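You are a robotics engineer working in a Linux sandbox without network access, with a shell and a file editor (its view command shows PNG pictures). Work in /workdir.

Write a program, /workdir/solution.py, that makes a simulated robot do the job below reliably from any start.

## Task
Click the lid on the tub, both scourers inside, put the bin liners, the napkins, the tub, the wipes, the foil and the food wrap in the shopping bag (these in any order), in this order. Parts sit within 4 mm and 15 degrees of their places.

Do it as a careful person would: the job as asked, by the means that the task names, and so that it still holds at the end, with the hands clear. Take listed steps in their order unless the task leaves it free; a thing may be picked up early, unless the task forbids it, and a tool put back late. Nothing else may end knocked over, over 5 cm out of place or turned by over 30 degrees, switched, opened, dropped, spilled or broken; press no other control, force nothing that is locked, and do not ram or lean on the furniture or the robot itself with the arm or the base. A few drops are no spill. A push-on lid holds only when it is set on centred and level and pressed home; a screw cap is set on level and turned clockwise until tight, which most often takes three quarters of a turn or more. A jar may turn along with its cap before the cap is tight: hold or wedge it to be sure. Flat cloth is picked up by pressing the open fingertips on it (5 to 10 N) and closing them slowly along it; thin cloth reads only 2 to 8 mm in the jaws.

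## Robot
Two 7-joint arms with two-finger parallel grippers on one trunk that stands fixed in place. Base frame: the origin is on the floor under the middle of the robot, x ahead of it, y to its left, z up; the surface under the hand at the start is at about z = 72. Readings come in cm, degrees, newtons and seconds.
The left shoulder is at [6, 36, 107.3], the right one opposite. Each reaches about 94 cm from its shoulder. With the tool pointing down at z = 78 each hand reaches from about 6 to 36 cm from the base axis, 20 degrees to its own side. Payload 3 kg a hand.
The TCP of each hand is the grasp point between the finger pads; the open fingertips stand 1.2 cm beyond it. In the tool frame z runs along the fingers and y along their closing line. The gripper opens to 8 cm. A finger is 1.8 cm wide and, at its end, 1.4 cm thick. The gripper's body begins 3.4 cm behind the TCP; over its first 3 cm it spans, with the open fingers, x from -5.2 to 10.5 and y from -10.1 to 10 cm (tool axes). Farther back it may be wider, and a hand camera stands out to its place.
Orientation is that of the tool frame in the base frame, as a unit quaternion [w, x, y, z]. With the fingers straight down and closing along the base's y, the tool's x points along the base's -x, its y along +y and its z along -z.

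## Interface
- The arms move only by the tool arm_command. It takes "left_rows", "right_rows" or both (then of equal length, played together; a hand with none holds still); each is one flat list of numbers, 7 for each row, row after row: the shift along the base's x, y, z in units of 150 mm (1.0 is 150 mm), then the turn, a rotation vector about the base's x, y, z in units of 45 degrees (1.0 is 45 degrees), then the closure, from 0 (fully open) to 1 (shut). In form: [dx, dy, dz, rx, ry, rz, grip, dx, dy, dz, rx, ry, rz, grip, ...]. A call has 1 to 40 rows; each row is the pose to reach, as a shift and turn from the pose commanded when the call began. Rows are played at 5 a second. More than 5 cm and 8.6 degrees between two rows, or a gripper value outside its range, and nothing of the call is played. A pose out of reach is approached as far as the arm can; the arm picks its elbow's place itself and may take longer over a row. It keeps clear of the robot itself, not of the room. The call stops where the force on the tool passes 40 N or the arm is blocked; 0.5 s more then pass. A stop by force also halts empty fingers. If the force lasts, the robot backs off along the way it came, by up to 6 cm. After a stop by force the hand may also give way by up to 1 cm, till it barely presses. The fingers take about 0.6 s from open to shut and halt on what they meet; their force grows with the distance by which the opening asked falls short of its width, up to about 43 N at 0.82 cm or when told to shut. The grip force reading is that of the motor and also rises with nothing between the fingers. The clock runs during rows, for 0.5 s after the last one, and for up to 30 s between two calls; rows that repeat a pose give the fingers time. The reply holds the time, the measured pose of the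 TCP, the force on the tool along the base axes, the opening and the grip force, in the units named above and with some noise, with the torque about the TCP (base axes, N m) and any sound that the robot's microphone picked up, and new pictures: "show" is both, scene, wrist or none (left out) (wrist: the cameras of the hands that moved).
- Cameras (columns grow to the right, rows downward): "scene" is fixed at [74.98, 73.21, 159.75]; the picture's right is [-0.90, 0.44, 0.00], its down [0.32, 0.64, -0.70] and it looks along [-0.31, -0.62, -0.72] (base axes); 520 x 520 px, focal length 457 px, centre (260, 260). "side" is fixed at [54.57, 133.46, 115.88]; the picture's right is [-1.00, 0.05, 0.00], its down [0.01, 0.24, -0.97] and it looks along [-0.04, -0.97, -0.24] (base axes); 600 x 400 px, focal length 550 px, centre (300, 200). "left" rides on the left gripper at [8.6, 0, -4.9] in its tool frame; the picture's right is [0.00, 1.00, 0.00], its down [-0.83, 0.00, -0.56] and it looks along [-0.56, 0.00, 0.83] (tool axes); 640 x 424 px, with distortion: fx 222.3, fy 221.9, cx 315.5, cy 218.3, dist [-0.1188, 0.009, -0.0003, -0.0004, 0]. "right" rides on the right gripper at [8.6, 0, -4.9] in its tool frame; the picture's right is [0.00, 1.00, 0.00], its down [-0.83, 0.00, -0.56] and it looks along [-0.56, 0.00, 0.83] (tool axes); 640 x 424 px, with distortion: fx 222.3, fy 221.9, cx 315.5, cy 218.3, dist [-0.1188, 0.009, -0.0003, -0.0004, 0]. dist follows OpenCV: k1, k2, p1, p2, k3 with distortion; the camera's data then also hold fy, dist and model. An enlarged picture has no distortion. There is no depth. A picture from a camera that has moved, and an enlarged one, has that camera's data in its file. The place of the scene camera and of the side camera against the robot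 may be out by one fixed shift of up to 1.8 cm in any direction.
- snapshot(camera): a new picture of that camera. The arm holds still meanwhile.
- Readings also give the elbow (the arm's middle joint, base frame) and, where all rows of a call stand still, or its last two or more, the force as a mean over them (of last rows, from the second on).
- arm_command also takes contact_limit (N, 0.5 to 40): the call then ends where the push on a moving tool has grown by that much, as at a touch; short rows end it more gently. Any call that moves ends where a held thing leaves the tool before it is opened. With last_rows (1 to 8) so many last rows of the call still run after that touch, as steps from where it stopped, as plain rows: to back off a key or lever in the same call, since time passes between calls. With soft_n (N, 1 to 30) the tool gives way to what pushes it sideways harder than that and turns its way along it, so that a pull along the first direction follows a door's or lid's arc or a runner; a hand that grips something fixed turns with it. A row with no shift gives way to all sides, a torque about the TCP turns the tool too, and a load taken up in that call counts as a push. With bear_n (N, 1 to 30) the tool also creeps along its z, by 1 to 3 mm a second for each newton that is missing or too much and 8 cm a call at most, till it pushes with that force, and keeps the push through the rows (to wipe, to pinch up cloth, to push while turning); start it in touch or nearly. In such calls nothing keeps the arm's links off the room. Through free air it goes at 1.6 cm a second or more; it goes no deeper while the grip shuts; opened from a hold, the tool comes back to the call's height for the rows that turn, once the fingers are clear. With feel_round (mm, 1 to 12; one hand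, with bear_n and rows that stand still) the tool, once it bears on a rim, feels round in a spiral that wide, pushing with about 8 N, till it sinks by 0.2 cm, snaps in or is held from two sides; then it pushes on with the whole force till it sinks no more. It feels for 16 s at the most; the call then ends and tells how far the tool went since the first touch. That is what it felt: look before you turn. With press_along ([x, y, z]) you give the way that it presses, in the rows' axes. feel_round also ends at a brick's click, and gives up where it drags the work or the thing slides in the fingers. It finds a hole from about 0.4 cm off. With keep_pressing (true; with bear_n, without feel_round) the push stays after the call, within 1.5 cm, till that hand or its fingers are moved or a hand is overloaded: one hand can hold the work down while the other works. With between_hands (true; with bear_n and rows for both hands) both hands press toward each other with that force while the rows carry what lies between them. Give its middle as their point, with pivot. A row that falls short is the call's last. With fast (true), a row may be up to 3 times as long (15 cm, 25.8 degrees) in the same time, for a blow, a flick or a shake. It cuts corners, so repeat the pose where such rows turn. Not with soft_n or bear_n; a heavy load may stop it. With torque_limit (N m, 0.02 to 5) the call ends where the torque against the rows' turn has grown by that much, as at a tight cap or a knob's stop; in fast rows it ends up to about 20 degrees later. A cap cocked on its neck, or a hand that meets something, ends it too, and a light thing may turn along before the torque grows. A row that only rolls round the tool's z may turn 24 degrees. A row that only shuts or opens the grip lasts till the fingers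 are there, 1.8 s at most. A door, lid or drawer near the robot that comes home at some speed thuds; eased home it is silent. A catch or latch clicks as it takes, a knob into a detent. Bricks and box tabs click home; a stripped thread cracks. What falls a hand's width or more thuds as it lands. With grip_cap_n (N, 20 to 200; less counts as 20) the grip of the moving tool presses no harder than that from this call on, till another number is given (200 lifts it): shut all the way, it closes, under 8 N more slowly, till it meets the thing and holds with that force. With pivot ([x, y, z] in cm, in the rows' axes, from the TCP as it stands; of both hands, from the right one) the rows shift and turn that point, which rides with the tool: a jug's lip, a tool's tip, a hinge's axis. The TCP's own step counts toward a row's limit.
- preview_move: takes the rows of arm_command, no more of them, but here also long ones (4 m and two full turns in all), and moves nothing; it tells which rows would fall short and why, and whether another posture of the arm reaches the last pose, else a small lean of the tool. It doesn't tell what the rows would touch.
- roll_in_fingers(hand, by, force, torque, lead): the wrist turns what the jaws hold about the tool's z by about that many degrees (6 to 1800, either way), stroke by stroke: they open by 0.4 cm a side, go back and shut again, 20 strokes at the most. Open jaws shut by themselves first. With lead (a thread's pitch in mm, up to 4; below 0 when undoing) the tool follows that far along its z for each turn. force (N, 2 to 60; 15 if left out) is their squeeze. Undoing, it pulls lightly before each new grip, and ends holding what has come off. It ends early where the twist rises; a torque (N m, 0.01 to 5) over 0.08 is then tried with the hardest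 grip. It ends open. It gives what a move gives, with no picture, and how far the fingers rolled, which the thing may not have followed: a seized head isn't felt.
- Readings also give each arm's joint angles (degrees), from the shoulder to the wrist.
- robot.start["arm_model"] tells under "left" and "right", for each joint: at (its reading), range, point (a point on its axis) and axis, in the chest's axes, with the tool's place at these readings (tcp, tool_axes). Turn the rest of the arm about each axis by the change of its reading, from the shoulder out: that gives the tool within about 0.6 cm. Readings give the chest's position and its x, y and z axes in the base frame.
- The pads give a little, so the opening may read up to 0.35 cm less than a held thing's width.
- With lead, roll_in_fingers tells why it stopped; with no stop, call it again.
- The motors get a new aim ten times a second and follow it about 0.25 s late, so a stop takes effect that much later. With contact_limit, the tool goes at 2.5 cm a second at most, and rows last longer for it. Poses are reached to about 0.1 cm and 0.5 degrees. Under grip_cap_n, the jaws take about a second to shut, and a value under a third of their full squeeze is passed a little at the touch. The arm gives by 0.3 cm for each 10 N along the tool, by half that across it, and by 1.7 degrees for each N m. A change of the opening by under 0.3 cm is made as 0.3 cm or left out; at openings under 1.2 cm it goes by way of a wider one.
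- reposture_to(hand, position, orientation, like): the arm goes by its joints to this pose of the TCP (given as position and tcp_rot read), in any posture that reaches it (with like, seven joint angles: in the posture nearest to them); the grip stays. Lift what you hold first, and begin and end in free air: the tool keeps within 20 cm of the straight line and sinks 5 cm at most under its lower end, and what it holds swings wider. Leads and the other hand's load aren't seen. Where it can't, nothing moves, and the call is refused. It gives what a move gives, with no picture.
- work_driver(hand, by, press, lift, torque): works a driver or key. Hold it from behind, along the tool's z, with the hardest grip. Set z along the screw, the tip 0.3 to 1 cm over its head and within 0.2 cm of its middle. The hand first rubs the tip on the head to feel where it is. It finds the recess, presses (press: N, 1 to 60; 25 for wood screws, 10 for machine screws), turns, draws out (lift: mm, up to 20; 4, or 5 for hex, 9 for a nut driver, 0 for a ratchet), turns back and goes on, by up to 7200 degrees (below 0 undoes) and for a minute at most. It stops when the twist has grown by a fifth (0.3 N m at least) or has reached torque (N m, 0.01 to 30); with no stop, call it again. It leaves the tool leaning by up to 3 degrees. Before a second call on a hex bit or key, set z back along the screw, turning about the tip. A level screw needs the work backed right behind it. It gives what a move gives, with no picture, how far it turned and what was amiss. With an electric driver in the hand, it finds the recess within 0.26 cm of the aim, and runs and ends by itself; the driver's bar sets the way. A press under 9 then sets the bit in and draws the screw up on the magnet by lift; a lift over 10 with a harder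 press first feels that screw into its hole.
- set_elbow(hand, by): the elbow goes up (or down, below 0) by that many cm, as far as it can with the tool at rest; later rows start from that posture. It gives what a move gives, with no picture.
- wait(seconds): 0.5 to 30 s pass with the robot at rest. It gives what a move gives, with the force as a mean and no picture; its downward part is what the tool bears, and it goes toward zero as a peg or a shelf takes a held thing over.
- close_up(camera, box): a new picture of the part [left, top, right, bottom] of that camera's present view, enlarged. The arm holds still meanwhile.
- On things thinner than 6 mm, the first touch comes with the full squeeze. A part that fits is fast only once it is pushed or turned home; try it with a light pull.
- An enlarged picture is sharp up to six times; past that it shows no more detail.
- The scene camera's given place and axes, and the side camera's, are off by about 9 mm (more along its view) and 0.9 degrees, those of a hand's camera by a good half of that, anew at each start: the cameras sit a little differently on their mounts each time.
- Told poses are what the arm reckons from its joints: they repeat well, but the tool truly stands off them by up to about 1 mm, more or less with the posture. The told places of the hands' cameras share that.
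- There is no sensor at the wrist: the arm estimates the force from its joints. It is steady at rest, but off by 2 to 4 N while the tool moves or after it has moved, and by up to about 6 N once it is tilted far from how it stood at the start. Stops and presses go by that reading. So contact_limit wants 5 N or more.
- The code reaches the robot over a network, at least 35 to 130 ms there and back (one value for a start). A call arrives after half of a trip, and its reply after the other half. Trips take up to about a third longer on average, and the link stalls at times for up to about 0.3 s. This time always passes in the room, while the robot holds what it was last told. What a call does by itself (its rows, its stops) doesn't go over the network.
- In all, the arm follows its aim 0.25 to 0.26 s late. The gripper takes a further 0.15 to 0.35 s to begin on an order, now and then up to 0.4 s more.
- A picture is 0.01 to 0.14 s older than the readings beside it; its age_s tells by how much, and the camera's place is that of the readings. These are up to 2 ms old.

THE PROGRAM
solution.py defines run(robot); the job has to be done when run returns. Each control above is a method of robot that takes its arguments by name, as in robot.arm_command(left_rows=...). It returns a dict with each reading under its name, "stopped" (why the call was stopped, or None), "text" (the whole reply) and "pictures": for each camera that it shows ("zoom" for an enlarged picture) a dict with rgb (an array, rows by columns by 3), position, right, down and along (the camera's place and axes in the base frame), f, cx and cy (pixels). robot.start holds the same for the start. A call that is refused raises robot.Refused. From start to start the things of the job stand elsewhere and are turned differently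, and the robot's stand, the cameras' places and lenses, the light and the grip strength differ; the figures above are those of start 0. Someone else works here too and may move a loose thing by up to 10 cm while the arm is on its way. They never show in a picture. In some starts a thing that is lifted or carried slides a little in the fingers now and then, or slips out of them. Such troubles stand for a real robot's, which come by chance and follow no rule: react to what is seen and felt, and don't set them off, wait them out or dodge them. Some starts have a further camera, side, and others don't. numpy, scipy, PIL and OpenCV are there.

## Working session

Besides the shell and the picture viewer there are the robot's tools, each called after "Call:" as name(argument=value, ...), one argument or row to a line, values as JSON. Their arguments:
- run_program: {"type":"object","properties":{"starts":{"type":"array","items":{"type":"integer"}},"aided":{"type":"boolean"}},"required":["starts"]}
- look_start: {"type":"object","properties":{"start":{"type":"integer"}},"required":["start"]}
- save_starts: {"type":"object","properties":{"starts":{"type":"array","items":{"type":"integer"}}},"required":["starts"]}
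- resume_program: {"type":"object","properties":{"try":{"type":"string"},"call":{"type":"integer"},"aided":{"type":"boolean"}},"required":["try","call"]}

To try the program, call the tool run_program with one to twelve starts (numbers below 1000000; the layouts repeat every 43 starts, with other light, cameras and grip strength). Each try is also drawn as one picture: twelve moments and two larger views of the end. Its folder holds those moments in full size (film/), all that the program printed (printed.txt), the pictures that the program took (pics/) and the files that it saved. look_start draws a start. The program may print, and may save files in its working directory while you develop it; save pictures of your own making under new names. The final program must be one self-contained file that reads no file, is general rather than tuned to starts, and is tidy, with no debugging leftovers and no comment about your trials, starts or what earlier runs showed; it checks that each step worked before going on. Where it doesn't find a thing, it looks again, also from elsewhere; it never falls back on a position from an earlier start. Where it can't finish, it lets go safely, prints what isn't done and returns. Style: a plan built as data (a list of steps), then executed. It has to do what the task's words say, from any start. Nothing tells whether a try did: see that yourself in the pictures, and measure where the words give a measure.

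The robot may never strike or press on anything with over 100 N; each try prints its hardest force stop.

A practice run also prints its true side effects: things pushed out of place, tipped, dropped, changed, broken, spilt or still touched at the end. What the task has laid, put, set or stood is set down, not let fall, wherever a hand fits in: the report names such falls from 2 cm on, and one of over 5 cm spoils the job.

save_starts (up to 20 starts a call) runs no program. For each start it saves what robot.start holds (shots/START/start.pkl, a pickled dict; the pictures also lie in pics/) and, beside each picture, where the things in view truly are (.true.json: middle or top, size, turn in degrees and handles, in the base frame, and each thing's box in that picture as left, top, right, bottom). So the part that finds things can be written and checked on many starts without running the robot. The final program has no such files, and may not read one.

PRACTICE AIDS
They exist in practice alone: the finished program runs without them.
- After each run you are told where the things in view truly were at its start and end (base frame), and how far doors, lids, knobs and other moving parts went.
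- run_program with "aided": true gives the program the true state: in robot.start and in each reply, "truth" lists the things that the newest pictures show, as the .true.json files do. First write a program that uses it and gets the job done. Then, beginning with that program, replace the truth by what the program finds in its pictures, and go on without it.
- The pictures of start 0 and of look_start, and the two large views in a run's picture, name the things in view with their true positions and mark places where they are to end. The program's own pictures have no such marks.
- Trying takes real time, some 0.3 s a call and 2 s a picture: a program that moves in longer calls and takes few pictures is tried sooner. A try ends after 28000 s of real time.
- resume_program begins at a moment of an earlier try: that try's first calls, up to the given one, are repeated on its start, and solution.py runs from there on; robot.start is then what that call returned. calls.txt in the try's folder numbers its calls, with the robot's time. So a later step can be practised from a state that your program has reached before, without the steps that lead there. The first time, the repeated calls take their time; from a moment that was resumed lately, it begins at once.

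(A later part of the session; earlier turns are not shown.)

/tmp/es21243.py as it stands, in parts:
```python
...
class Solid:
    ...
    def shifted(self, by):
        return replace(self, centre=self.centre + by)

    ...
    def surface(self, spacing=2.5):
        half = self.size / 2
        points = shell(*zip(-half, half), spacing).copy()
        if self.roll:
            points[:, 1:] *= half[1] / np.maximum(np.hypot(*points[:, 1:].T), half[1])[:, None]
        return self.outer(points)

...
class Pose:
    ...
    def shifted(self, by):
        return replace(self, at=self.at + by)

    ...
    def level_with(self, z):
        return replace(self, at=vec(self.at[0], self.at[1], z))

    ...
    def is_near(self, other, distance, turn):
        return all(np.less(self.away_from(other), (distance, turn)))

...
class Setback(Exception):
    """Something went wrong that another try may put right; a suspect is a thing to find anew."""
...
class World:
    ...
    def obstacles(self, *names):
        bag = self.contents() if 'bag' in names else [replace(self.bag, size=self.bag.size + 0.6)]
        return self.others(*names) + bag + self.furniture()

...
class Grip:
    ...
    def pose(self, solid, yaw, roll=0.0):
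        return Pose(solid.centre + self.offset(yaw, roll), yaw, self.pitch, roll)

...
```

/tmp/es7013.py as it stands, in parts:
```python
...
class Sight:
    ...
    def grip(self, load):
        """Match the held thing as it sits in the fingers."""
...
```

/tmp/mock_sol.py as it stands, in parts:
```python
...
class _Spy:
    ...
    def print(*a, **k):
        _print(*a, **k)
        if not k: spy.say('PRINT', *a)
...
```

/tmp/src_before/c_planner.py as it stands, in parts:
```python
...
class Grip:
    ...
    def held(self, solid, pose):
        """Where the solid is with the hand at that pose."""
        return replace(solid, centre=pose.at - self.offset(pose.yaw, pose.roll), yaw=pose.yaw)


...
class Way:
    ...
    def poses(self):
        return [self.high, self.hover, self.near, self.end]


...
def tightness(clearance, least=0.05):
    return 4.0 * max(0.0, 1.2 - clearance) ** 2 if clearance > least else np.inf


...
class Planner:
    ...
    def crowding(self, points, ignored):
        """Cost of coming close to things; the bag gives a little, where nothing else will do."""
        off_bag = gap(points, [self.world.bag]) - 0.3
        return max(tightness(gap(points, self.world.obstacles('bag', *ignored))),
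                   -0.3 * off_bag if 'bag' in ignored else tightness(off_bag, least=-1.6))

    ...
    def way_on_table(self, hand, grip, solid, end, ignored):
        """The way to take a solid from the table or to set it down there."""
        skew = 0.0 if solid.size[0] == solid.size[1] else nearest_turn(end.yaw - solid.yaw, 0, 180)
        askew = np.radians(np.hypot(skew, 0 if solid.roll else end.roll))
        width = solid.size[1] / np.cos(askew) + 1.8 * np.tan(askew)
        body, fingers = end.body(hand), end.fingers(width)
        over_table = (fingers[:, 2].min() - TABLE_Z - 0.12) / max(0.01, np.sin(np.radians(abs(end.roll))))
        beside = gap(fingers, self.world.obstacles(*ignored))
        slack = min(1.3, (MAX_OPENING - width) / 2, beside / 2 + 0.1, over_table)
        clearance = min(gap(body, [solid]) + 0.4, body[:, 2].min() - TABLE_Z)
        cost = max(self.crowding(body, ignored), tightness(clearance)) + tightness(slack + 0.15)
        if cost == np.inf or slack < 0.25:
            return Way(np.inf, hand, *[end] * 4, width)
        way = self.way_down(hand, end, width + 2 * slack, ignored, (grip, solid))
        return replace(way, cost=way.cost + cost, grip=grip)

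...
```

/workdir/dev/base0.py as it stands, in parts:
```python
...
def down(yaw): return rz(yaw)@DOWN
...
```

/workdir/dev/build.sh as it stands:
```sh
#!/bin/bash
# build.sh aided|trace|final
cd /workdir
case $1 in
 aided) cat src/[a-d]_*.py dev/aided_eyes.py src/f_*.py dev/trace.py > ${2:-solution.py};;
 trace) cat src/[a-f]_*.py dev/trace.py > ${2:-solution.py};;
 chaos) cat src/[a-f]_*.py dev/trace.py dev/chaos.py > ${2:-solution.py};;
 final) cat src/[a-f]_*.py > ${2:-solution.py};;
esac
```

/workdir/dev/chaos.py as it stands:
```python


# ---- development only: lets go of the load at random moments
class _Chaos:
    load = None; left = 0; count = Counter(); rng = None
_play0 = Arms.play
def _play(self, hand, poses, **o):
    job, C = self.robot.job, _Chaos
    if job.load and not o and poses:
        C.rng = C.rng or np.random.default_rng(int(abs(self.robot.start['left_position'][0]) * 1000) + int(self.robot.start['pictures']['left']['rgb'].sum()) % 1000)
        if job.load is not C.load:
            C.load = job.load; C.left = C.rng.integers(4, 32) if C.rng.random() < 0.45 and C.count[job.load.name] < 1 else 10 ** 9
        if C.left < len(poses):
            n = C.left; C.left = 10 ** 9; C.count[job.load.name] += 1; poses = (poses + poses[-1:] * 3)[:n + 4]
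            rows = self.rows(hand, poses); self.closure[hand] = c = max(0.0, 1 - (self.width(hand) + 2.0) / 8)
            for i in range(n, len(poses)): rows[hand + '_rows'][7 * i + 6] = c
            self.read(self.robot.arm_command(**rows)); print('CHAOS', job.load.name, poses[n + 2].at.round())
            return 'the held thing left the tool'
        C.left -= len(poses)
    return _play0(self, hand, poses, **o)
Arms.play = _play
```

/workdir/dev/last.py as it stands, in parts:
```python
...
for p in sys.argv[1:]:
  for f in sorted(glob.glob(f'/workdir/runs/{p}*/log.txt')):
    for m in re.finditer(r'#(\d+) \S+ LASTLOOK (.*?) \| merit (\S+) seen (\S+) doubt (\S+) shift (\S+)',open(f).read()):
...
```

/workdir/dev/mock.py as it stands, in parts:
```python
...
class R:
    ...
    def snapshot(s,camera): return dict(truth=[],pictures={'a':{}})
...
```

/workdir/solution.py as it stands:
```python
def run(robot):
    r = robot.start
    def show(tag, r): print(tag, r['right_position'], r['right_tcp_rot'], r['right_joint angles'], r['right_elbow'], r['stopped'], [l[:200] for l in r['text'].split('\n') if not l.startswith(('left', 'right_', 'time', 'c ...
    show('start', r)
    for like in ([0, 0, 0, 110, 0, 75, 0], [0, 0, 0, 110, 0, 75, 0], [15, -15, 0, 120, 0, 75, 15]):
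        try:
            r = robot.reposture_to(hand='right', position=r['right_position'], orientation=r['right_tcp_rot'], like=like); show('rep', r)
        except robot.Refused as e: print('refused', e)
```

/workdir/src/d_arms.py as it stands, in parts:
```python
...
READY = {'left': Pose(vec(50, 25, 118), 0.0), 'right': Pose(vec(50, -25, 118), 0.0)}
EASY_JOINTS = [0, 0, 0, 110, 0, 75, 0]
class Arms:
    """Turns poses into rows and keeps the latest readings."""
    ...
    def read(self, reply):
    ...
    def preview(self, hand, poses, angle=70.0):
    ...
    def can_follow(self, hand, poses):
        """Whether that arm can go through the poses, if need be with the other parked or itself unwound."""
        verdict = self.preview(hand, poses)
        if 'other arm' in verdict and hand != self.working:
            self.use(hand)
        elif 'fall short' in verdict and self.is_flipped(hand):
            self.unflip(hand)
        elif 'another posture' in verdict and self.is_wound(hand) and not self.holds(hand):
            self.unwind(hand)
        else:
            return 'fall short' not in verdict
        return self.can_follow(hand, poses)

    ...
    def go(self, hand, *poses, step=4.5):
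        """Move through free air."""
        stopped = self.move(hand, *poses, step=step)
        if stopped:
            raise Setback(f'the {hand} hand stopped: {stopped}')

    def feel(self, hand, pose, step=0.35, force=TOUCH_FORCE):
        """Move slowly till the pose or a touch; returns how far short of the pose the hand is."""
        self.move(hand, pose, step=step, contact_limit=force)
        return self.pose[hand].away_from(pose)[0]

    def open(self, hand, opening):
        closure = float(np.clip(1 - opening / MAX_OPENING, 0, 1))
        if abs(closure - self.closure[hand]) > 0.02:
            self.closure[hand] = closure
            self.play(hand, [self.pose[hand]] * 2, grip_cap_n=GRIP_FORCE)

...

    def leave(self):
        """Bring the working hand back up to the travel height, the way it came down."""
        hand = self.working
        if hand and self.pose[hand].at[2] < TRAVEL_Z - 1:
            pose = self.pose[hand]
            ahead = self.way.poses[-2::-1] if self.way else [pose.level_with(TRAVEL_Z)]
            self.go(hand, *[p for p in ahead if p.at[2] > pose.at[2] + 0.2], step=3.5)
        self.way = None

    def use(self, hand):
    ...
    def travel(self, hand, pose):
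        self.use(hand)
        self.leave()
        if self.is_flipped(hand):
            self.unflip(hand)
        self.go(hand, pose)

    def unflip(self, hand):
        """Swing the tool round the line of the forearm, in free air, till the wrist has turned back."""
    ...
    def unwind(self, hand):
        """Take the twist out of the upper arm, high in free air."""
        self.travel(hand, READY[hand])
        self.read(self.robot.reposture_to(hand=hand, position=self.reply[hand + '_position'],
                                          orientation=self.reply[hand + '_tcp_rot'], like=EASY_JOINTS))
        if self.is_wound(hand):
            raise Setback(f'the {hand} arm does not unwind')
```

```bash
cd /workdir; grep -H "out of reach" runs/0[7-9]*/log.txt runs/1*/log.txt | sed 's/runs\///; s/\/log.txt//; s/F \[[^]]*\] w [^q]*//; s/hand out of reach, approached as far as the arm can//' | cut -c1-230 | awk -F: '{c[$1]++; if (c[$1]<=2) print}' | head -40; python3 - <<'EOF'
import re,glob,collections
# how often is the elbow swung far out
c=collections.Counter(); n=0
for f in sorted(glob.glob('/workdir/runs/*/log.txt')):
    if int(f.split('/')[3][:3])<70: continue
    n+=1
    for m in re.finditer(r' q \[(-?\d+), (-?\d+), (-?\d+), (-?\d+)',open(f).read()):
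        q=list(map(int,m.groups()))
        if abs(q[2])>60: c[f.split('/')[3]]+=1
print(n,dict(c))
EOF
```

```text
091_start7:#54 t=68.0 PRINT Setback: the tub is out of reach
091_start7:#86 t=106.5 PRINT Setback: the tub is out of reach
097_start93:#22 t=438.2 l 6 [39.52, 16.01, 96.43] q [-57, 12, 92, 133, 164, -33, -182]  left : row 6 (row 6: joint 5, 6 at its end (1 is at the shoulder); short by 1.5 cm and 1.0 degrees)
097_start93:#25 t=439.2 l 1 [39.54, 16.0, 96.51] q [-58, 12, 93, 133, 164, -33, -182]  left : row 1 (row 1: joint 5, 6 at its end (1 is at the shoulder); short by 1.5 cm and 0.0 degrees)
098_start93:#22 t=438.4 l 6 [39.49, 15.98, 96.47] q [-57, 12, 93, 133, 164, -33, -182]  left : row 6 (row 6: joint 5, 6 at its end (1 is at the shoulder); short by 1.6 cm and 1.0 degrees)
098_start93:#23 t=439.2 l 9 [39.5, 15.99, 96.47] q [-57, 12, 93, 133, 164, -33, -182]  left : row 1 (row 1: joint 5, 6 at its end (1 is at the shoulder); short by 1.5 cm and 3.0 degrees)
100_start93:#3 t=439.8 l 5 [39.48, 15.99, 96.98] q [-62, 11, 98, 134, 164, -33, -182]  left : row 5 (row 5: joint 5, 6 at its end (1 is at the shoulder); short by 1.0 cm and 2.0 degrees)
102_start93:#21 t=438.0 l 6 [39.49, 15.96, 96.47] q [-57, 12, 93, 133, 163, -33, -181]  left : row 6 (row 6: joint 5, 6 at its end (1 is at the shoulder); short by 1.6 cm and 1.0 degrees)
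102_start93:#31 t=443.6 l 26 [39.42, 16.0, 96.36] q [-64, 40, 92, 134, 163, -33, -186]  left : row 20 (row 20: joint 5, 6 at its end (1 is at the shoulder); short by 0.1 cm and 6.0 degrees)
73 {'070_start143': 28, '070_start147': 23, '073_start38': 62, '073_start90123': 2, '075_start34567': 36, '075_start81': 11, '077_start81': 2, '078_start81': 14, '079_start124': 20, '079_start34567': 34, '084_start224': 20, '084_start229': 38, '084_start231': 1, '084_start239': 97, '084_start245': 1, '084_start248': 31, '084_start256': 64, '088_start1007': 31, '089_start1007': 58, '090_start1011': 26, '091_start13': 3, '091_start18': 79, '091_start22': 79, '091_start7': 46, '092_start143': 92, '092_start18': 58, '092_start22': 9, '092_start239': 1, '092_start38': 54, '092_start67': 4, '092_start7': 5, '092_start93': 19, '095_start7': 7, '097_start93': 4, '098_start93': 11, '100_start93': 1, '101_start93': 3, '102_start93': 31, '103_start50': 20, '103_start81': 3, '103_start93': 45, '108_start1043': 5, '113_start1043': 88}
```

```bash
cd /workdir; dev/build.sh final; cat >> solution.py <<'EOF'
def run(robot):
    arms = Arms(robot); h = arms.working = 'right'
    def show(tag):
        r = arms.reply; print(tag, r['time'], r['right_position'], [round(q) for q in r['right_joint angles']], r['right_elbow'], r['stopped'], [l[:170] for l in r['text'].split('\n') if not l.startswith(('left', 'right_', 'time', 'chest', 'truth', 'right joints'))])
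    p = arms.pose[h]
    arms.go(h, p.level_with(98)); show('up')
    arms.read(robot.set_elbow(hand=h, by=20)); show('elbow')
    arms.go(h, p.level_with(98)); show('up')
    arms.read(robot.set_elbow(hand=h, by=20)); show('elbow')
    arms.go(h, p.level_with(82)); show('down')
    arms.go(h, p.level_with(98)); show('up')
    arms.go(h, READY[h]); show('ready')
EOF
```

```text
(no output)
```

Call:
resume_program(
  try="107_start1043",
  call=372,
)

```text
start 1043: the program ran to its end; ended at 459 s after 7 calls; force stops 0; side effects: none; picture: runs/115_start1043/film.png
truly, at the start (base frame, cm): tub middle [35.8, 16.4, 73.0], turned -168.0 degrees; steel scourer middle [38.3, 34.2, 73.7], turned -141.0 degrees; steel scourer middle [34.5, 25.0, 73.7], turned -17.0 degrees; tub lid middle [61.0, 26.4, 73.4], turned -79.0 degrees; bin liners middle [52.0, 7.9, 74.6], turned 161.0 degrees; shopping bag middle [42.4, -14.0, 79.2]; napkins middle [58.1, -28.5, 74.1], turned -96.0 degrees; wipes middle [70.3, -48.7, 73.6], turned 159.0 degrees; foil middle [31.5, -57.0, 74.1], turned 85.0 degrees; food wrap middle [40.3, -43.2, 74.1], turned 169.0 degrees
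truly, at the end (base frame, cm): tub middle [34.9, 16.4, 73.0], turned -169.0 degrees; steel scourer middle [32.6, 16.0, 74.1], turned -132.0 degrees; steel scourer middle [37.3, 16.9, 74.1], turned -38.0 degrees; tub lid middle [34.9, 16.4, 74.9], turned 11.0 degrees; bin liners middle [36.8, -4.5, 74.6], turned 134.0 degrees; shopping bag middle [41.9, -14.2, 79.3]; napkins middle [58.1, -28.5, 74.1], turned -96.0 degrees; wipes middle [70.3, -48.7, 73.6], turned 159.0 degrees; foil middle [31.9, -56.1, 74.1], turned 90.0 degrees; food wrap middle [42.5, -21.7, 74.2], turned 129.0 degrees; tasting cup middle [52.2, -91.0, 73.8], turned -90.0 degrees
up 453.4 [31.76, -55.92, 84.96] [34, -74, -92, 162, -87, 74, -74] [-14.6, -59.9, 115.71] None ["right hand out of reach, approached as far as the arm can: row 1 (row 1: the arm would meet the robot's body; short by 2.1 cm and 0.0 degrees)"]
elbow 454.2 [31.76, -55.92, 84.95] [34, -74, -92, 162, -87, 74, -74] [-14.6, -59.9, 115.71] None ['right hand out of reach, approached as far as the arm can: row 1']
up 455.0 [31.76, -55.92, 84.95] [34, -74, -92, 162, -87, 74, -74] [-14.6, -59.9, 115.71] None ["right hand out of reach, approached as far as the arm can: row 1 (row 1: the arm would meet the robot's body; short by 2.2 cm and 0.0 degrees)"]
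elbow 455.9 [31.76, -55.92, 84.95] [34, -74, -92, 162, -87, 74, -74] [-14.6, -59.9, 115.71] None ['right hand out of reach, approached as far as the arm can: row 1']
down 456.8 [31.75, -55.95, 82.03] [36, -73, -98, 161, -92, 72, -73] [-13.8, -60.69, 115.3] None []
up 457.8 [31.73, -55.95, 84.78] [34, -74, -92, 162, -87, 74, -74] [-14.6, -59.88, 115.7] None ["right hand out of reach, approached as far as the arm can: row 2 (row 2: the arm would meet the robot's body; short by 3.2 cm and 0.0 degrees)"]
ready 458.5 [31.74, -55.96, 84.77] [34, -74, -92, 162, -87, 74, -74] [-14.6, -59.88, 115.7] None ["right hand out of reach, approached as far as the arm can: row 1 (row 1: the arm would meet the robot's body; short by 1.9 cm and 3.0 degrees)"]
```

```bash
cd /workdir; python3 - <<'EOF'
import re,glob,collections
n=0
for f in sorted(glob.glob('/workdir/runs/*/log.txt')):
    if int(f.split('/')[3][:3])<50: continue
    n+=1; L=[]
    for m in re.finditer(r'#(\d+) t=\S+ ([lr]) \d+ \[([^\]]*)\].* q \[([^\]]*)\]',open(f).read()):
        q=list(map(int,m[4].split(','))); p=[round(float(x)) for x in m[3].split(',')]
        if q[1]<-58: L.append((q[1],m[1],m[2],p,q))
    if L: print(f.split('/')[3],len(L),'low' if any(x[3][2]<90 for x in L) else '',*min(L)[1:])
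print(n)
EOF
```

```text
052_start26 14 low 212 l [82, 27, 75] [-148, -77, 133, 58, 53, 64, 68]
052_start67 1  328 r [32, -48, 134] [58, -63, -30, 112, -32, 123, 24]
053_start51 1  345 r [32, -48, 134] [58, -63, -30, 112, -32, 123, 24]
053_start52 1  419 l [32, 48, 134] [76, -73, -28, 110, -39, 133, 39]
053_start53 21 low 348 l [35, 66, 79] [36, -75, -109, 149, -100, 52, 4]
053_start54 41 low 218 r [32, -57, 98] [30, -78, -67, 158, -64, 88, -75]
054_start55 1  334 r [32, -48, 134] [55, -62, -30, 113, -31, 121, 22]
054_start56 1  359 l [32, 48, 134] [74, -71, -29, 110, -38, 132, 37]
054_start57 9 low 385 l [76, 14, 98] [155, -76, -95, 65, -60, 89, -81]
054_start58 1  392 l [32, 48, 134] [57, -63, -30, 113, -32, 122, 24]
054_start59 1  207 l [32, 48, 134] [58, -63, -30, 112, -32, 123, 24]
054_start60 1  401 l [32, 48, 134] [50, -59, -29, 113, -29, 119, 18]
054_start61 8 low 206 l [40, -32, 75] [-93, -72, 141, 62, 44, 59, -38]
054_start62 41 low 296 r [61, 4, 79] [164, -86, -104, 89, -86, 76, 72]
054_start65 1  14 l [29, 28, 105] [19, -61, 1, 169, 1, 72, 19]
054_start66 9  290 r [27, -34, 112] [3, -70, 2, 162, 2, 88, 4]
061_start87 19  484 l [20, 34, 112] [47, -91, -17, 164, -18, 106, 42]
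061_start90 81 low 839 r [73, -42, 105] [-133, -83, 73, 86, 84, 107, -41]
061_start91 26 low 352 r [71, -34, 75] [144, -79, -124, 68, -42, 84, -134]
061_start92 32 low 570 l [30, -4, 112] [-47, -90, 56, 122, 70, 119, 6]
061_start93 2  233 l [31, 16, 105] [-26, -71, 53, 155, 49, 87, -6]
061_start94 1  208 l [32, 48, 134] [71, -70, -30, 111, -37, 130, 34]
061_start95 4 low 460 l [67, 31, 76] [133, -65, -124, 105, -69, 54, -33]
063_start100 15 low 118 r [41, 30, 75] [-82, -71, 138, 81, 22, 32, 64]
063_start101 1  360 l [32, 48, 134] [52, -60, -30, 113, -30, 120, 20]
063_start103 1  153 l [32, 48, 134] [67, -68, -30, 112, -36, 128, 31]
063_start104 10 low 215 l [40, -32, 75] [-93, -72, 140, 63, 45, 59, -38]
063_start96 30 low 334 l [74, 2, 75] [-126, -69, 143, 74, 47, 40, -96]
063_start97 39 low 218 r [31, -57, 98] [31, -82, -68, 158, -66, 90, -74]
063_start98 2  390 l [32, 48, 134] [56, -63, -30, 113, -32, 122, 23]
068_start108 1  14 l [30, 28, 105] [20, -60, -2, 169, -2, 71, 20]
068_start109 1  223 l [32, 48, 134] [55, -62, -30, 113, -31, 122, 22]
068_start111 6 low 347 l [48, 0, 86] [-64, -62, 106, 122, 59, 53, 54]
068_start112 1  377 l [32, 48, 134] [70, -69, -30, 111, -36, 129, 33]
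069_start114 1  320 r [32, -48, 134] [68, -68, -30, 111, -36, 128, 32]
069_start115 1  349 r [32, -48, 134] [58, -63, -30, 112, -32, 123, 25]
069_start130 1  264 l [32, 48, 134] [57, -62, -30, 112, -32, 123, 24]
069_start132 23 low 380 r [69, -23, 75] [135, -77, -118, 97, -62, 56, -73]
069_start135 1  341 r [32, -48, 134] [62, -65, -30, 112, -34, 125, 27]
069_start136 10 low 352 l [47, -10, 87] [163, -65, -108, 108, -55, 58, -59]
069_start137 1  211 l [32, 48, 134] [67, -68, -30, 111, -36, 127, 31]
070_start141 2  370 r [32, -48, 134] [53, -61, -30, 113, -30, 121, 21]
070_start142 1  370 l [32, 48, 134] [61, -65, -30, 112, -34, 124, 27]
070_start143 15 low 120 r [41, 30, 75] [-80, -73, 134, 80, 28, 34, 61]
070_start144 1  370 l [32, 48, 134] [50, -59, -29, 113, -29, 119, 19]
073_start34567 1  170 l [32, 48, 134] [51, -60, -30, 113, -29, 120, 20]
073_start38 7 low 25 l [31, 38, 105] [35, -70, -36, 166, -34, 82, -3]
073_start90123 1  183 l [32, 48, 134] [51, -60, -30, 113, -30, 120, 20]
075_start34567 20 low 259 l [70, 5, 75] [155, -82, -116, 86, -68, 53, -39]
075_start81 1  170 l [32, 48, 134] [62, -65, -30, 112, -34, 125, 27]
075_start90123 1  186 l [32, 48, 134] [49, -59, -29, 113, -29, 119, 18]
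077_start81 1  5 r [50, -10, 108] [-68, -61, 85, 107, 22, 90, 6]
078_start81 2  28 r [28, -29, 112] [-10, -68, 19, 159, 17, 87, 27]
079_start124 1  255 l [32, 48, 134] [50, -59, -30, 113, -29, 119, 18]
079_start90123 1  170 l [32, 48, 134] [51, -60, -30, 113, -29, 120, 20]
084_start224 3 low 441 l [32, 48, 134] [77, -73, -28, 110, -39, 133, 39]
084_start229 24 low 409 l [76, 13, 98] [155, -75, -96, 65, -60, 89, -80]
084_start231 1  213 l [32, 48, 134] [53, -61, -30, 113, -30, 121, 21]
084_start232 1  154 l [32, 48, 134] [63, -66, -30, 112, -34, 126, 28]
084_start239 6 low 345 l [53, -5, 86] [-75, -64, 111, 108, 55, 56, 59]
084_start256 9 low 267 l [45, -32, 75] [-101, -76, 144, 53, 41, 61, -46]
088_start1007 16 low 26 l [59, 38, 75] [-118, -64, 119, 121, 80, 54, -45]
089_start1007 50 low 48 l [64, 26, 75] [-113, -67, 120, 111, 77, 55, -33]
090_start1011 1  27 r [30, -37, 105] [16, -64, -16, 169, -15, 75, 12]
091_start18 8 low 215 l [40, -32, 75] [-94, -71, 143, 64, 43, 57, -38]
091_start22 1  13 l [30, 28, 105] [8, -60, 10, 168, 9, 71, 11]
092_start143 87 low 266 l [48, 23, 98] [107, -82, -75, 139, -73, 93, -27]
092_start18 8 low 222 l [40, -32, 75] [-94, -71, 144, 63, 42, 58, -37]
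092_start22 1  13 l [30, 28, 105] [8, -60, 10, 168, 9, 71, 11]
092_start239 2  343 r [32, -48, 134] [53, -61, -30, 113, -31, 121, 21]
092_start26 1  379 l [32, 48, 134] [64, -66, -30, 112, -35, 126, 29]
092_start38 6 low 87 l [58, 3, 75] [158, -66, -126, 106, -54, 43, -63]
092_start67 1  337 r [32, -48, 134] [56, -62, -30, 112, -31, 122, 23]
103_start50 8 low 364 l [47, -10, 86] [164, -64, -110, 108, -55, 56, -60]
103_start81 1  171 l [32, 48, 134] [61, -64, -30, 112, -33, 124, 27]
108_start1047 2  368 r [32, -48, 134] [56, -62, -30, 112, -31, 122, 23]
113_start1043 88 low 121 r [32, -56, 98] [30, -77, -66, 159, -63, 86, -79]
159
```

```bash
cd /workdir; python3 - <<'EOF'
def rep(p,a,b):
    s=open(p).read(); assert s.count(a)==1,(s.count(a),a); open(p,'w').write(s.replace(a,b))
A='src/d_arms.py'
rep(A,"        verdict = self.preview(hand, poses)\n","        verdict = self.preview(hand, self.way_up(hand) + poses)\n")
rep(A,'''    def feel(self, hand, pose,''','''    def reach(self, hand, *poses, step=4.5):
        """Move through free air; an arm that stalls on the way takes an easier posture and goes on."""
        self.go(hand, *poses, step=step)
        if not self.pose[hand].is_near(poses[-1], 4.0, np.inf):
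            self.reposture(hand)
            self.go(hand, poses[-1], step=step)
        if not self.pose[hand].is_near(poses[-1], 4.0, np.inf):
            raise Setback(f'the {hand} arm is stuck')

    def reposture(self, hand):
        self.read(self.robot.reposture_to(hand=hand, position=self.reply[hand + '_position'],
                                          orientation=self.reply[hand + '_tcp_rot'], like=EASY_JOINTS))

    def feel(self, hand, pose,''')
rep(A,'''    def leave(self):
        """Bring the working hand back up to the travel height, the way it came down."""
        hand = self.working
        if hand and self.pose[hand].at[2] < TRAVEL_Z - 1:
            pose = self.pose[hand]
            ahead = self.way.poses[-2::-1] if self.way else [pose.level_with(TRAVEL_Z)]
            self.go(hand, *[p for p in ahead if p.at[2] > pose.at[2] + 0.2], step=3.5)
        self.way = None
''','''    def way_up(self, hand):
        """The poses that bring the hand back up to the travel height, the way it came down."""
        pose = self.pose[hand]
        if hand != self.working or pose.at[2] > TRAVEL_Z - 1:
            return []
        ahead = self.way.poses[-2::-1] if self.way else [pose.level_with(TRAVEL_Z)]
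        return [above for above in ahead if above.at[2] > pose.at[2] + 0.2]

    def leave(self):
        if self.working and self.way_up(self.working):
            self.reach(self.working, *self.way_up(self.working), step=3.5)
        self.way = None
''')
rep(A,'''            self.unflip(hand)
        self.go(hand, pose)
''','''            self.unflip(hand)
        self.reach(hand, pose)
''')
rep(A,'''        self.travel(hand, READY[hand])
        self.read(self.robot.reposture_to(hand=hand, position=self.reply[hand + '_position'],
                                          orientation=self.reply[hand + '_tcp_rot'], like=EASY_JOINTS))
''','''        self.travel(hand, READY[hand])
        self.reposture(hand)
''')
P='src/c_planner.py'
rep(P,'''        cost = max(self.crowding(body, ignored), tightness(clearance)) + tightness(slack + 0.15)
''','''        cost = max(self.crowding(body, ignored), tightness(clearance)) + tightness(slack + 0.15)
        if abs(skew) > 1:       # the closing jaws swing the thing square, into whatever is there
            cost += 0.4 * min(0.0, gap(grip.held(solid, end).surface(), self.world.obstacles(*ignored))) ** 2
''')
EOF
cat > dev/lowtest.py <<'EOF'
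def run(robot):
    arms = Arms(robot); h = arms.working = 'right'; arms.closure[h] = 1 - 4.4 / 8
    p = arms.pose[h]
    def show(tag):
        t = robot.snapshot(camera='right').get('truth') or []
        print(tag, arms.pose[h].at[2], arms.reply['right_contact_force'], [(q['name'][:4], q['centre']) for q in t if q['name'] in ('napkins', 'wipes', 'foil', 'food wrap')])
    arms.feel(h, p.shifted(-(1.45 + B) * UP), step=0.25); show('down')
    arms.open(h, 6.3); arms.go(h, p.shifted(2 * UP), step=1.5); show('up')
EOF
dev/build.sh final; (echo "B = 0.3"; cat dev/lowtest.py) >> solution.py
```

```text
(no output)
```

Call:
resume_program(
  try="107_start1047",
  call=329,
  aided=true,
)

```text
start 1047: the program ran to its end; ended at 436 s after 5 calls; force stops 0; side effects: none; picture: runs/116_start1047/film.png
truly, at the start (base frame, cm): tub middle [68.2, 35.7, 73.0], turned -47.0 degrees; steel scourer middle [74.6, 23.5, 73.7], turned 7.0 degrees; steel scourer middle [51.2, 21.6, 73.7], turned 28.0 degrees; tub lid middle [55.0, 35.9, 73.4], turned 0.0 degrees; bin liners middle [61.9, 20.5, 74.6], turned -36.0 degrees; shopping bag middle [62.4, -4.0, 79.2]; napkins middle [85.1, -22.2, 74.1], turned 40.0 degrees; wipes middle [91.0, -37.6, 73.6], turned 77.0 degrees; foil middle [50.7, -36.5, 74.1], turned -97.0 degrees; food wrap middle [59.4, -32.5, 74.1], turned 178.0 degrees
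truly, at the end (base frame, cm): tub middle [68.2, 35.2, 73.0], turned -46.0 degrees; steel scourer middle [69.9, 33.4, 74.1], turned 23.0 degrees; steel scourer middle [66.6, 36.9, 74.1], turned 9.0 degrees; tub lid middle [68.2, 35.2, 74.9], turned -46.0 degrees; bin liners middle [58.5, 4.0, 74.6], turned -47.0 degrees; shopping bag middle [61.6, -3.8, 79.3]; napkins middle [65.4, -4.5, 74.8]; wipes middle [66.0, -15.7, 74.8]; foil middle [60.2, -2.2, 74.1], turned -139.0 degrees; food wrap middle [62.6, -11.8, 74.2], turned 126.0 degrees
down 79.11 [-0.8, -1.2, 1.1] [('napk', [65.3, -0.4, 78.3]), ('wipe', [66.6, -13.5, 76.5]), ('foil', [60.2, -2.2, 74.1]), ('food', [62.9, -12.2, 74.2])]
up 82.86 [1.4, -1.4, -0.2] [('napk', [65.4, -4.5, 74.8]), ('wipe', [66.0, -15.7, 74.8]), ('foil', [60.2, -2.2, 74.1]), ('food', [62.6, -11.8, 74.2])]
```

```bash
cd /workdir && ls && cat dev/build.sh && wc -l src/* && cat src/d_arms.py
```

```text
dev
pics
runs
shots
solution.py
src
start0
#!/bin/bash
# build.sh aided|trace|final
cd /workdir
case $1 in
 aided) cat src/[a-d]_*.py dev/aided_eyes.py src/f_*.py dev/trace.py > ${2:-solution.py};;
 trace) cat src/[a-f]_*.py dev/trace.py > ${2:-solution.py};;
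 chaos) cat src/[a-f]_*.py dev/trace.py dev/chaos.py > ${2:-solution.py};;
 final) cat src/[a-f]_*.py > ${2:-solution.py};;
esac
  219 src/a_geometry.py
  159 src/b_world.py
  438 src/c_planner.py
  210 src/d_arms.py
  545 src/e_eyes.py
  512 src/f_job.py
 2083 total


# --------------------------------------------------------------------------- moving

GRIP_FORCE = 20
TOUCH_FORCE = 8
HOLDING_FORCE = 1.2
FIRM_FORCE = 2.2
PARKED = {'left': Pose(vec(32, 48, 134), 0.0), 'right': Pose(vec(32, -48, 134), 0.0)}
READY = {'left': Pose(vec(50, 25, 118), 0.0), 'right': Pose(vec(50, -25, 118), 0.0)}
EASY_JOINTS = [0, 0, 0, 110, 0, 75, 0]


class Arms:
    """Turns poses into rows and keeps the latest readings."""

    def __init__(self, robot):
        self.robot = robot
        self.closure = dict.fromkeys(SHOULDERS, 0.0)
        self.working = None     # the hand in use
        self.way = None         # the way that it has come down
        self.pose = {}
        self.sounds = []
        self.read(robot.start)

    def read(self, reply):
        self.reply = reply
        for line in reply['text'].splitlines():
            if line.startswith('heard'):
                self.sounds += re.findall('snap|pop', line)
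        for hand in SHOULDERS:
            w, x, y, z = reply[hand + '_tcp_rot']
            turn = Rotation.from_quat([x, y, z, w]) * Rotation.from_matrix(FINGERS_DOWN.T)
            yaw, roll, pitch = turn.as_euler('ZXY', degrees=True)
            self.pose[hand] = Pose(vec(*reply[hand + '_position']), yaw, pitch, roll).wound(hand)

    def width(self, hand):
        return self.reply[hand + '_grip_width']

    def holds(self, hand):
        return self.reply[hand + '_finger_force'] > HOLDING_FORCE and self.width(hand) > 3.0

    def is_wound(self, hand):
        return abs(self.reply[hand + '_joint angles'][2]) > 60

    def is_flipped(self, hand):
        """Whether the wrist has turned over and bends backwards, which leaves it little range."""
        turn, bend = self.reply[hand + '_joint angles'][4:6]
        return abs(turn) > 90 and bend < -10

    def rows(self, hand, poses):
        start = self.pose[hand]
        rows, last = [], np.zeros(3)
        for pose in poses:
            turn = Rotation.from_matrix(pose.axes @ start.axes.T).as_rotvec(degrees=True)
            if np.linalg.norm(turn - last) > 180:
                turn -= 360 * unit(turn)
            rows += [*(pose.at - start.at) / 15, *turn / 45, self.closure[hand]]
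            last = turn
        return {hand + '_rows': [float(value) for value in rows]}

    def preview(self, hand, poses, angle=70.0):
        path, last = [], self.pose[hand]
        for pose in poses:
            path += between(last, pose, np.inf, angle)
            last = pose
        try:
            return self.robot.preview_move(**self.rows(hand, path))['text']
        except self.robot.Refused:
            return 'would fall short'

    def can_follow(self, hand, poses):
        """Whether that arm can go through the poses, if need be with the other parked or itself unwound."""
        verdict = self.preview(hand, self.way_up(hand) + poses)
        if 'other arm' in verdict and hand != self.working:
            self.use(hand)
        elif 'fall short' in verdict and self.is_flipped(hand):
            self.unflip(hand)
        elif 'another posture' in verdict and self.is_wound(hand) and not self.holds(hand):
            self.unwind(hand)
        else:
            return 'fall short' not in verdict
        return self.can_follow(hand, poses)

    def play(self, hand, poses, **options):
        """Play one row for each pose; returns why the arm stopped early, or None."""
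        while poses:
            reach = [abs(pose.yaw - self.pose[hand].yaw) < 150 for pose in poses[:40]] + [False]
            batch = max(1, reach.index(False))
            self.read(self.robot.arm_command(**self.rows(hand, poses[:batch]), **options))
            stopped = self.reply['stopped']
            if stopped and 'left the tool' in stopped and self.holds(hand):
                batch = 1 + np.argmin([sum(pose.away_from(self.pose[hand])) for pose in poses[:batch]])
                poses.insert(batch, poses[batch - 1])
            elif stopped:
                return stopped
            poses = poses[batch:]
        return None

    def move(self, hand, *poses, step=4.5, **options):
        """Go through the poses, easing into each; returns why the arm stopped early, or None."""
        path, last = [], self.pose[hand]
        for pose in poses:
            distance, turn = last.away_from(pose)
            needed = max(distance / step, turn / 7.0)
            if distance < 0.03 and turn < 0.2:
                continue
            for rows in count(1):
                pace = np.minimum(1.0, 0.5 * np.minimum(np.arange(rows) + 1, rows - np.arange(rows)))
                if pace.sum() >= needed:
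                    break
            path += [last.towards(pose, t) for t in pace.cumsum() / pace.sum()]
            last = pose
        return self.play(hand, path, **options)

    def go(self, hand, *poses, step=4.5):
        """Move through free air."""
        stopped = self.move(hand, *poses, step=step)
        if stopped:
            raise Setback(f'the {hand} hand stopped: {stopped}')

    def reach(self, hand, *poses, step=4.5):
        """Move through free air; an arm that stalls on the way takes an easier posture and goes on."""
        self.go(hand, *poses, step=step)
        if not self.pose[hand].is_near(poses[-1], 4.0, np.inf):
            self.reposture(hand)
            self.go(hand, poses[-1], step=step)
        if not self.pose[hand].is_near(poses[-1], 4.0, np.inf):
            raise Setback(f'the {hand} arm is stuck')

    def reposture(self, hand):
        self.read(self.robot.reposture_to(hand=hand, position=self.reply[hand + '_position'],
                                          orientation=self.reply[hand + '_tcp_rot'], like=EASY_JOINTS))

    def feel(self, hand, pose, step=0.35, force=TOUCH_FORCE):
        """Move slowly till the pose or a touch; returns how far short of the pose the hand is."""
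        self.move(hand, pose, step=step, contact_limit=force)
        return self.pose[hand].away_from(pose)[0]

    def open(self, hand, opening):
        closure = float(np.clip(1 - opening / MAX_OPENING, 0, 1))
        if abs(closure - self.closure[hand]) > 0.02:
            self.closure[hand] = closure
            self.play(hand, [self.pose[hand]] * 2, grip_cap_n=GRIP_FORCE)

    def shut(self, hand):
        self.closure[hand] = 1.0
        self.play(hand, [self.pose[hand]] * 4, grip_cap_n=GRIP_FORCE)
        return self.width(hand)

    def clasp(self, hand, kind):
        """Close on a thing, only so far on one that gives; returns whether it is held."""
        if kind.squeeze is None:
            return abs(self.shut(hand) - kind.size[1] + 0.2) < 0.8
        self.open(hand, min(self.width(hand), kind.size[1] + 0.5))
        for further in (0.0, 0.4, 0.8):
            self.open(hand, kind.size[1] - kind.squeeze - further)
            if self.reply[hand + '_finger_force'] > FIRM_FORCE:
                break
        return self.holds(hand)

    def way_up(self, hand):
        """The poses that bring the hand back up to the travel height, the way it came down."""
        pose = self.pose[hand]
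        if hand != self.working or pose.at[2] > TRAVEL_Z - 1:
            return []
        ahead = self.way.poses[-2::-1] if self.way else [pose.level_with(TRAVEL_Z)]
        return [above for above in ahead if above.at[2] > pose.at[2] + 0.2]

    def leave(self):
        if self.working and self.way_up(self.working):
            self.reach(self.working, *self.way_up(self.working), step=3.5)
        self.way = None

    def use(self, hand):
        """Make way for that hand by parking the other."""
        if hand != self.working:
            self.leave()
            other = 'left' if hand == 'right' else 'right'
            self.go(other, PARKED[other])
            self.working = hand

    def travel(self, hand, pose):
        self.use(hand)
        self.leave()
        if self.is_flipped(hand):
            self.unflip(hand)
        self.reach(hand, pose)

    def unflip(self, hand):
        """Swing the tool round the line of the forearm, in free air, till the wrist has turned back."""
        self.use(hand)
        self.leave()
        here = self.pose[hand]
        for _, angle, side in product(range(3), range(0, 360, 45), (90, -90)):
            out, aside = 45 * heading(angle), 25 * heading(angle + side)
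            loop = [replace(here, pitch=here.pitch + pitch, roll=here.roll + roll)
                    for pitch, roll, _ in (out, out + aside, aside, 0 * out)]
            if 'fall short' not in self.preview(hand, loop + [READY[hand]], 12.0):
                self.go(hand, *loop)
            if not self.is_flipped(hand):
                return
        raise Setback(f'the {hand} wrist does not turn back')

    def unwind(self, hand):
        """Take the twist out of the upper arm, high in free air."""
        self.travel(hand, READY[hand])
        self.reposture(hand)
        if self.is_wound(hand):
            raise Setback(f'the {hand} arm does not unwind')
```

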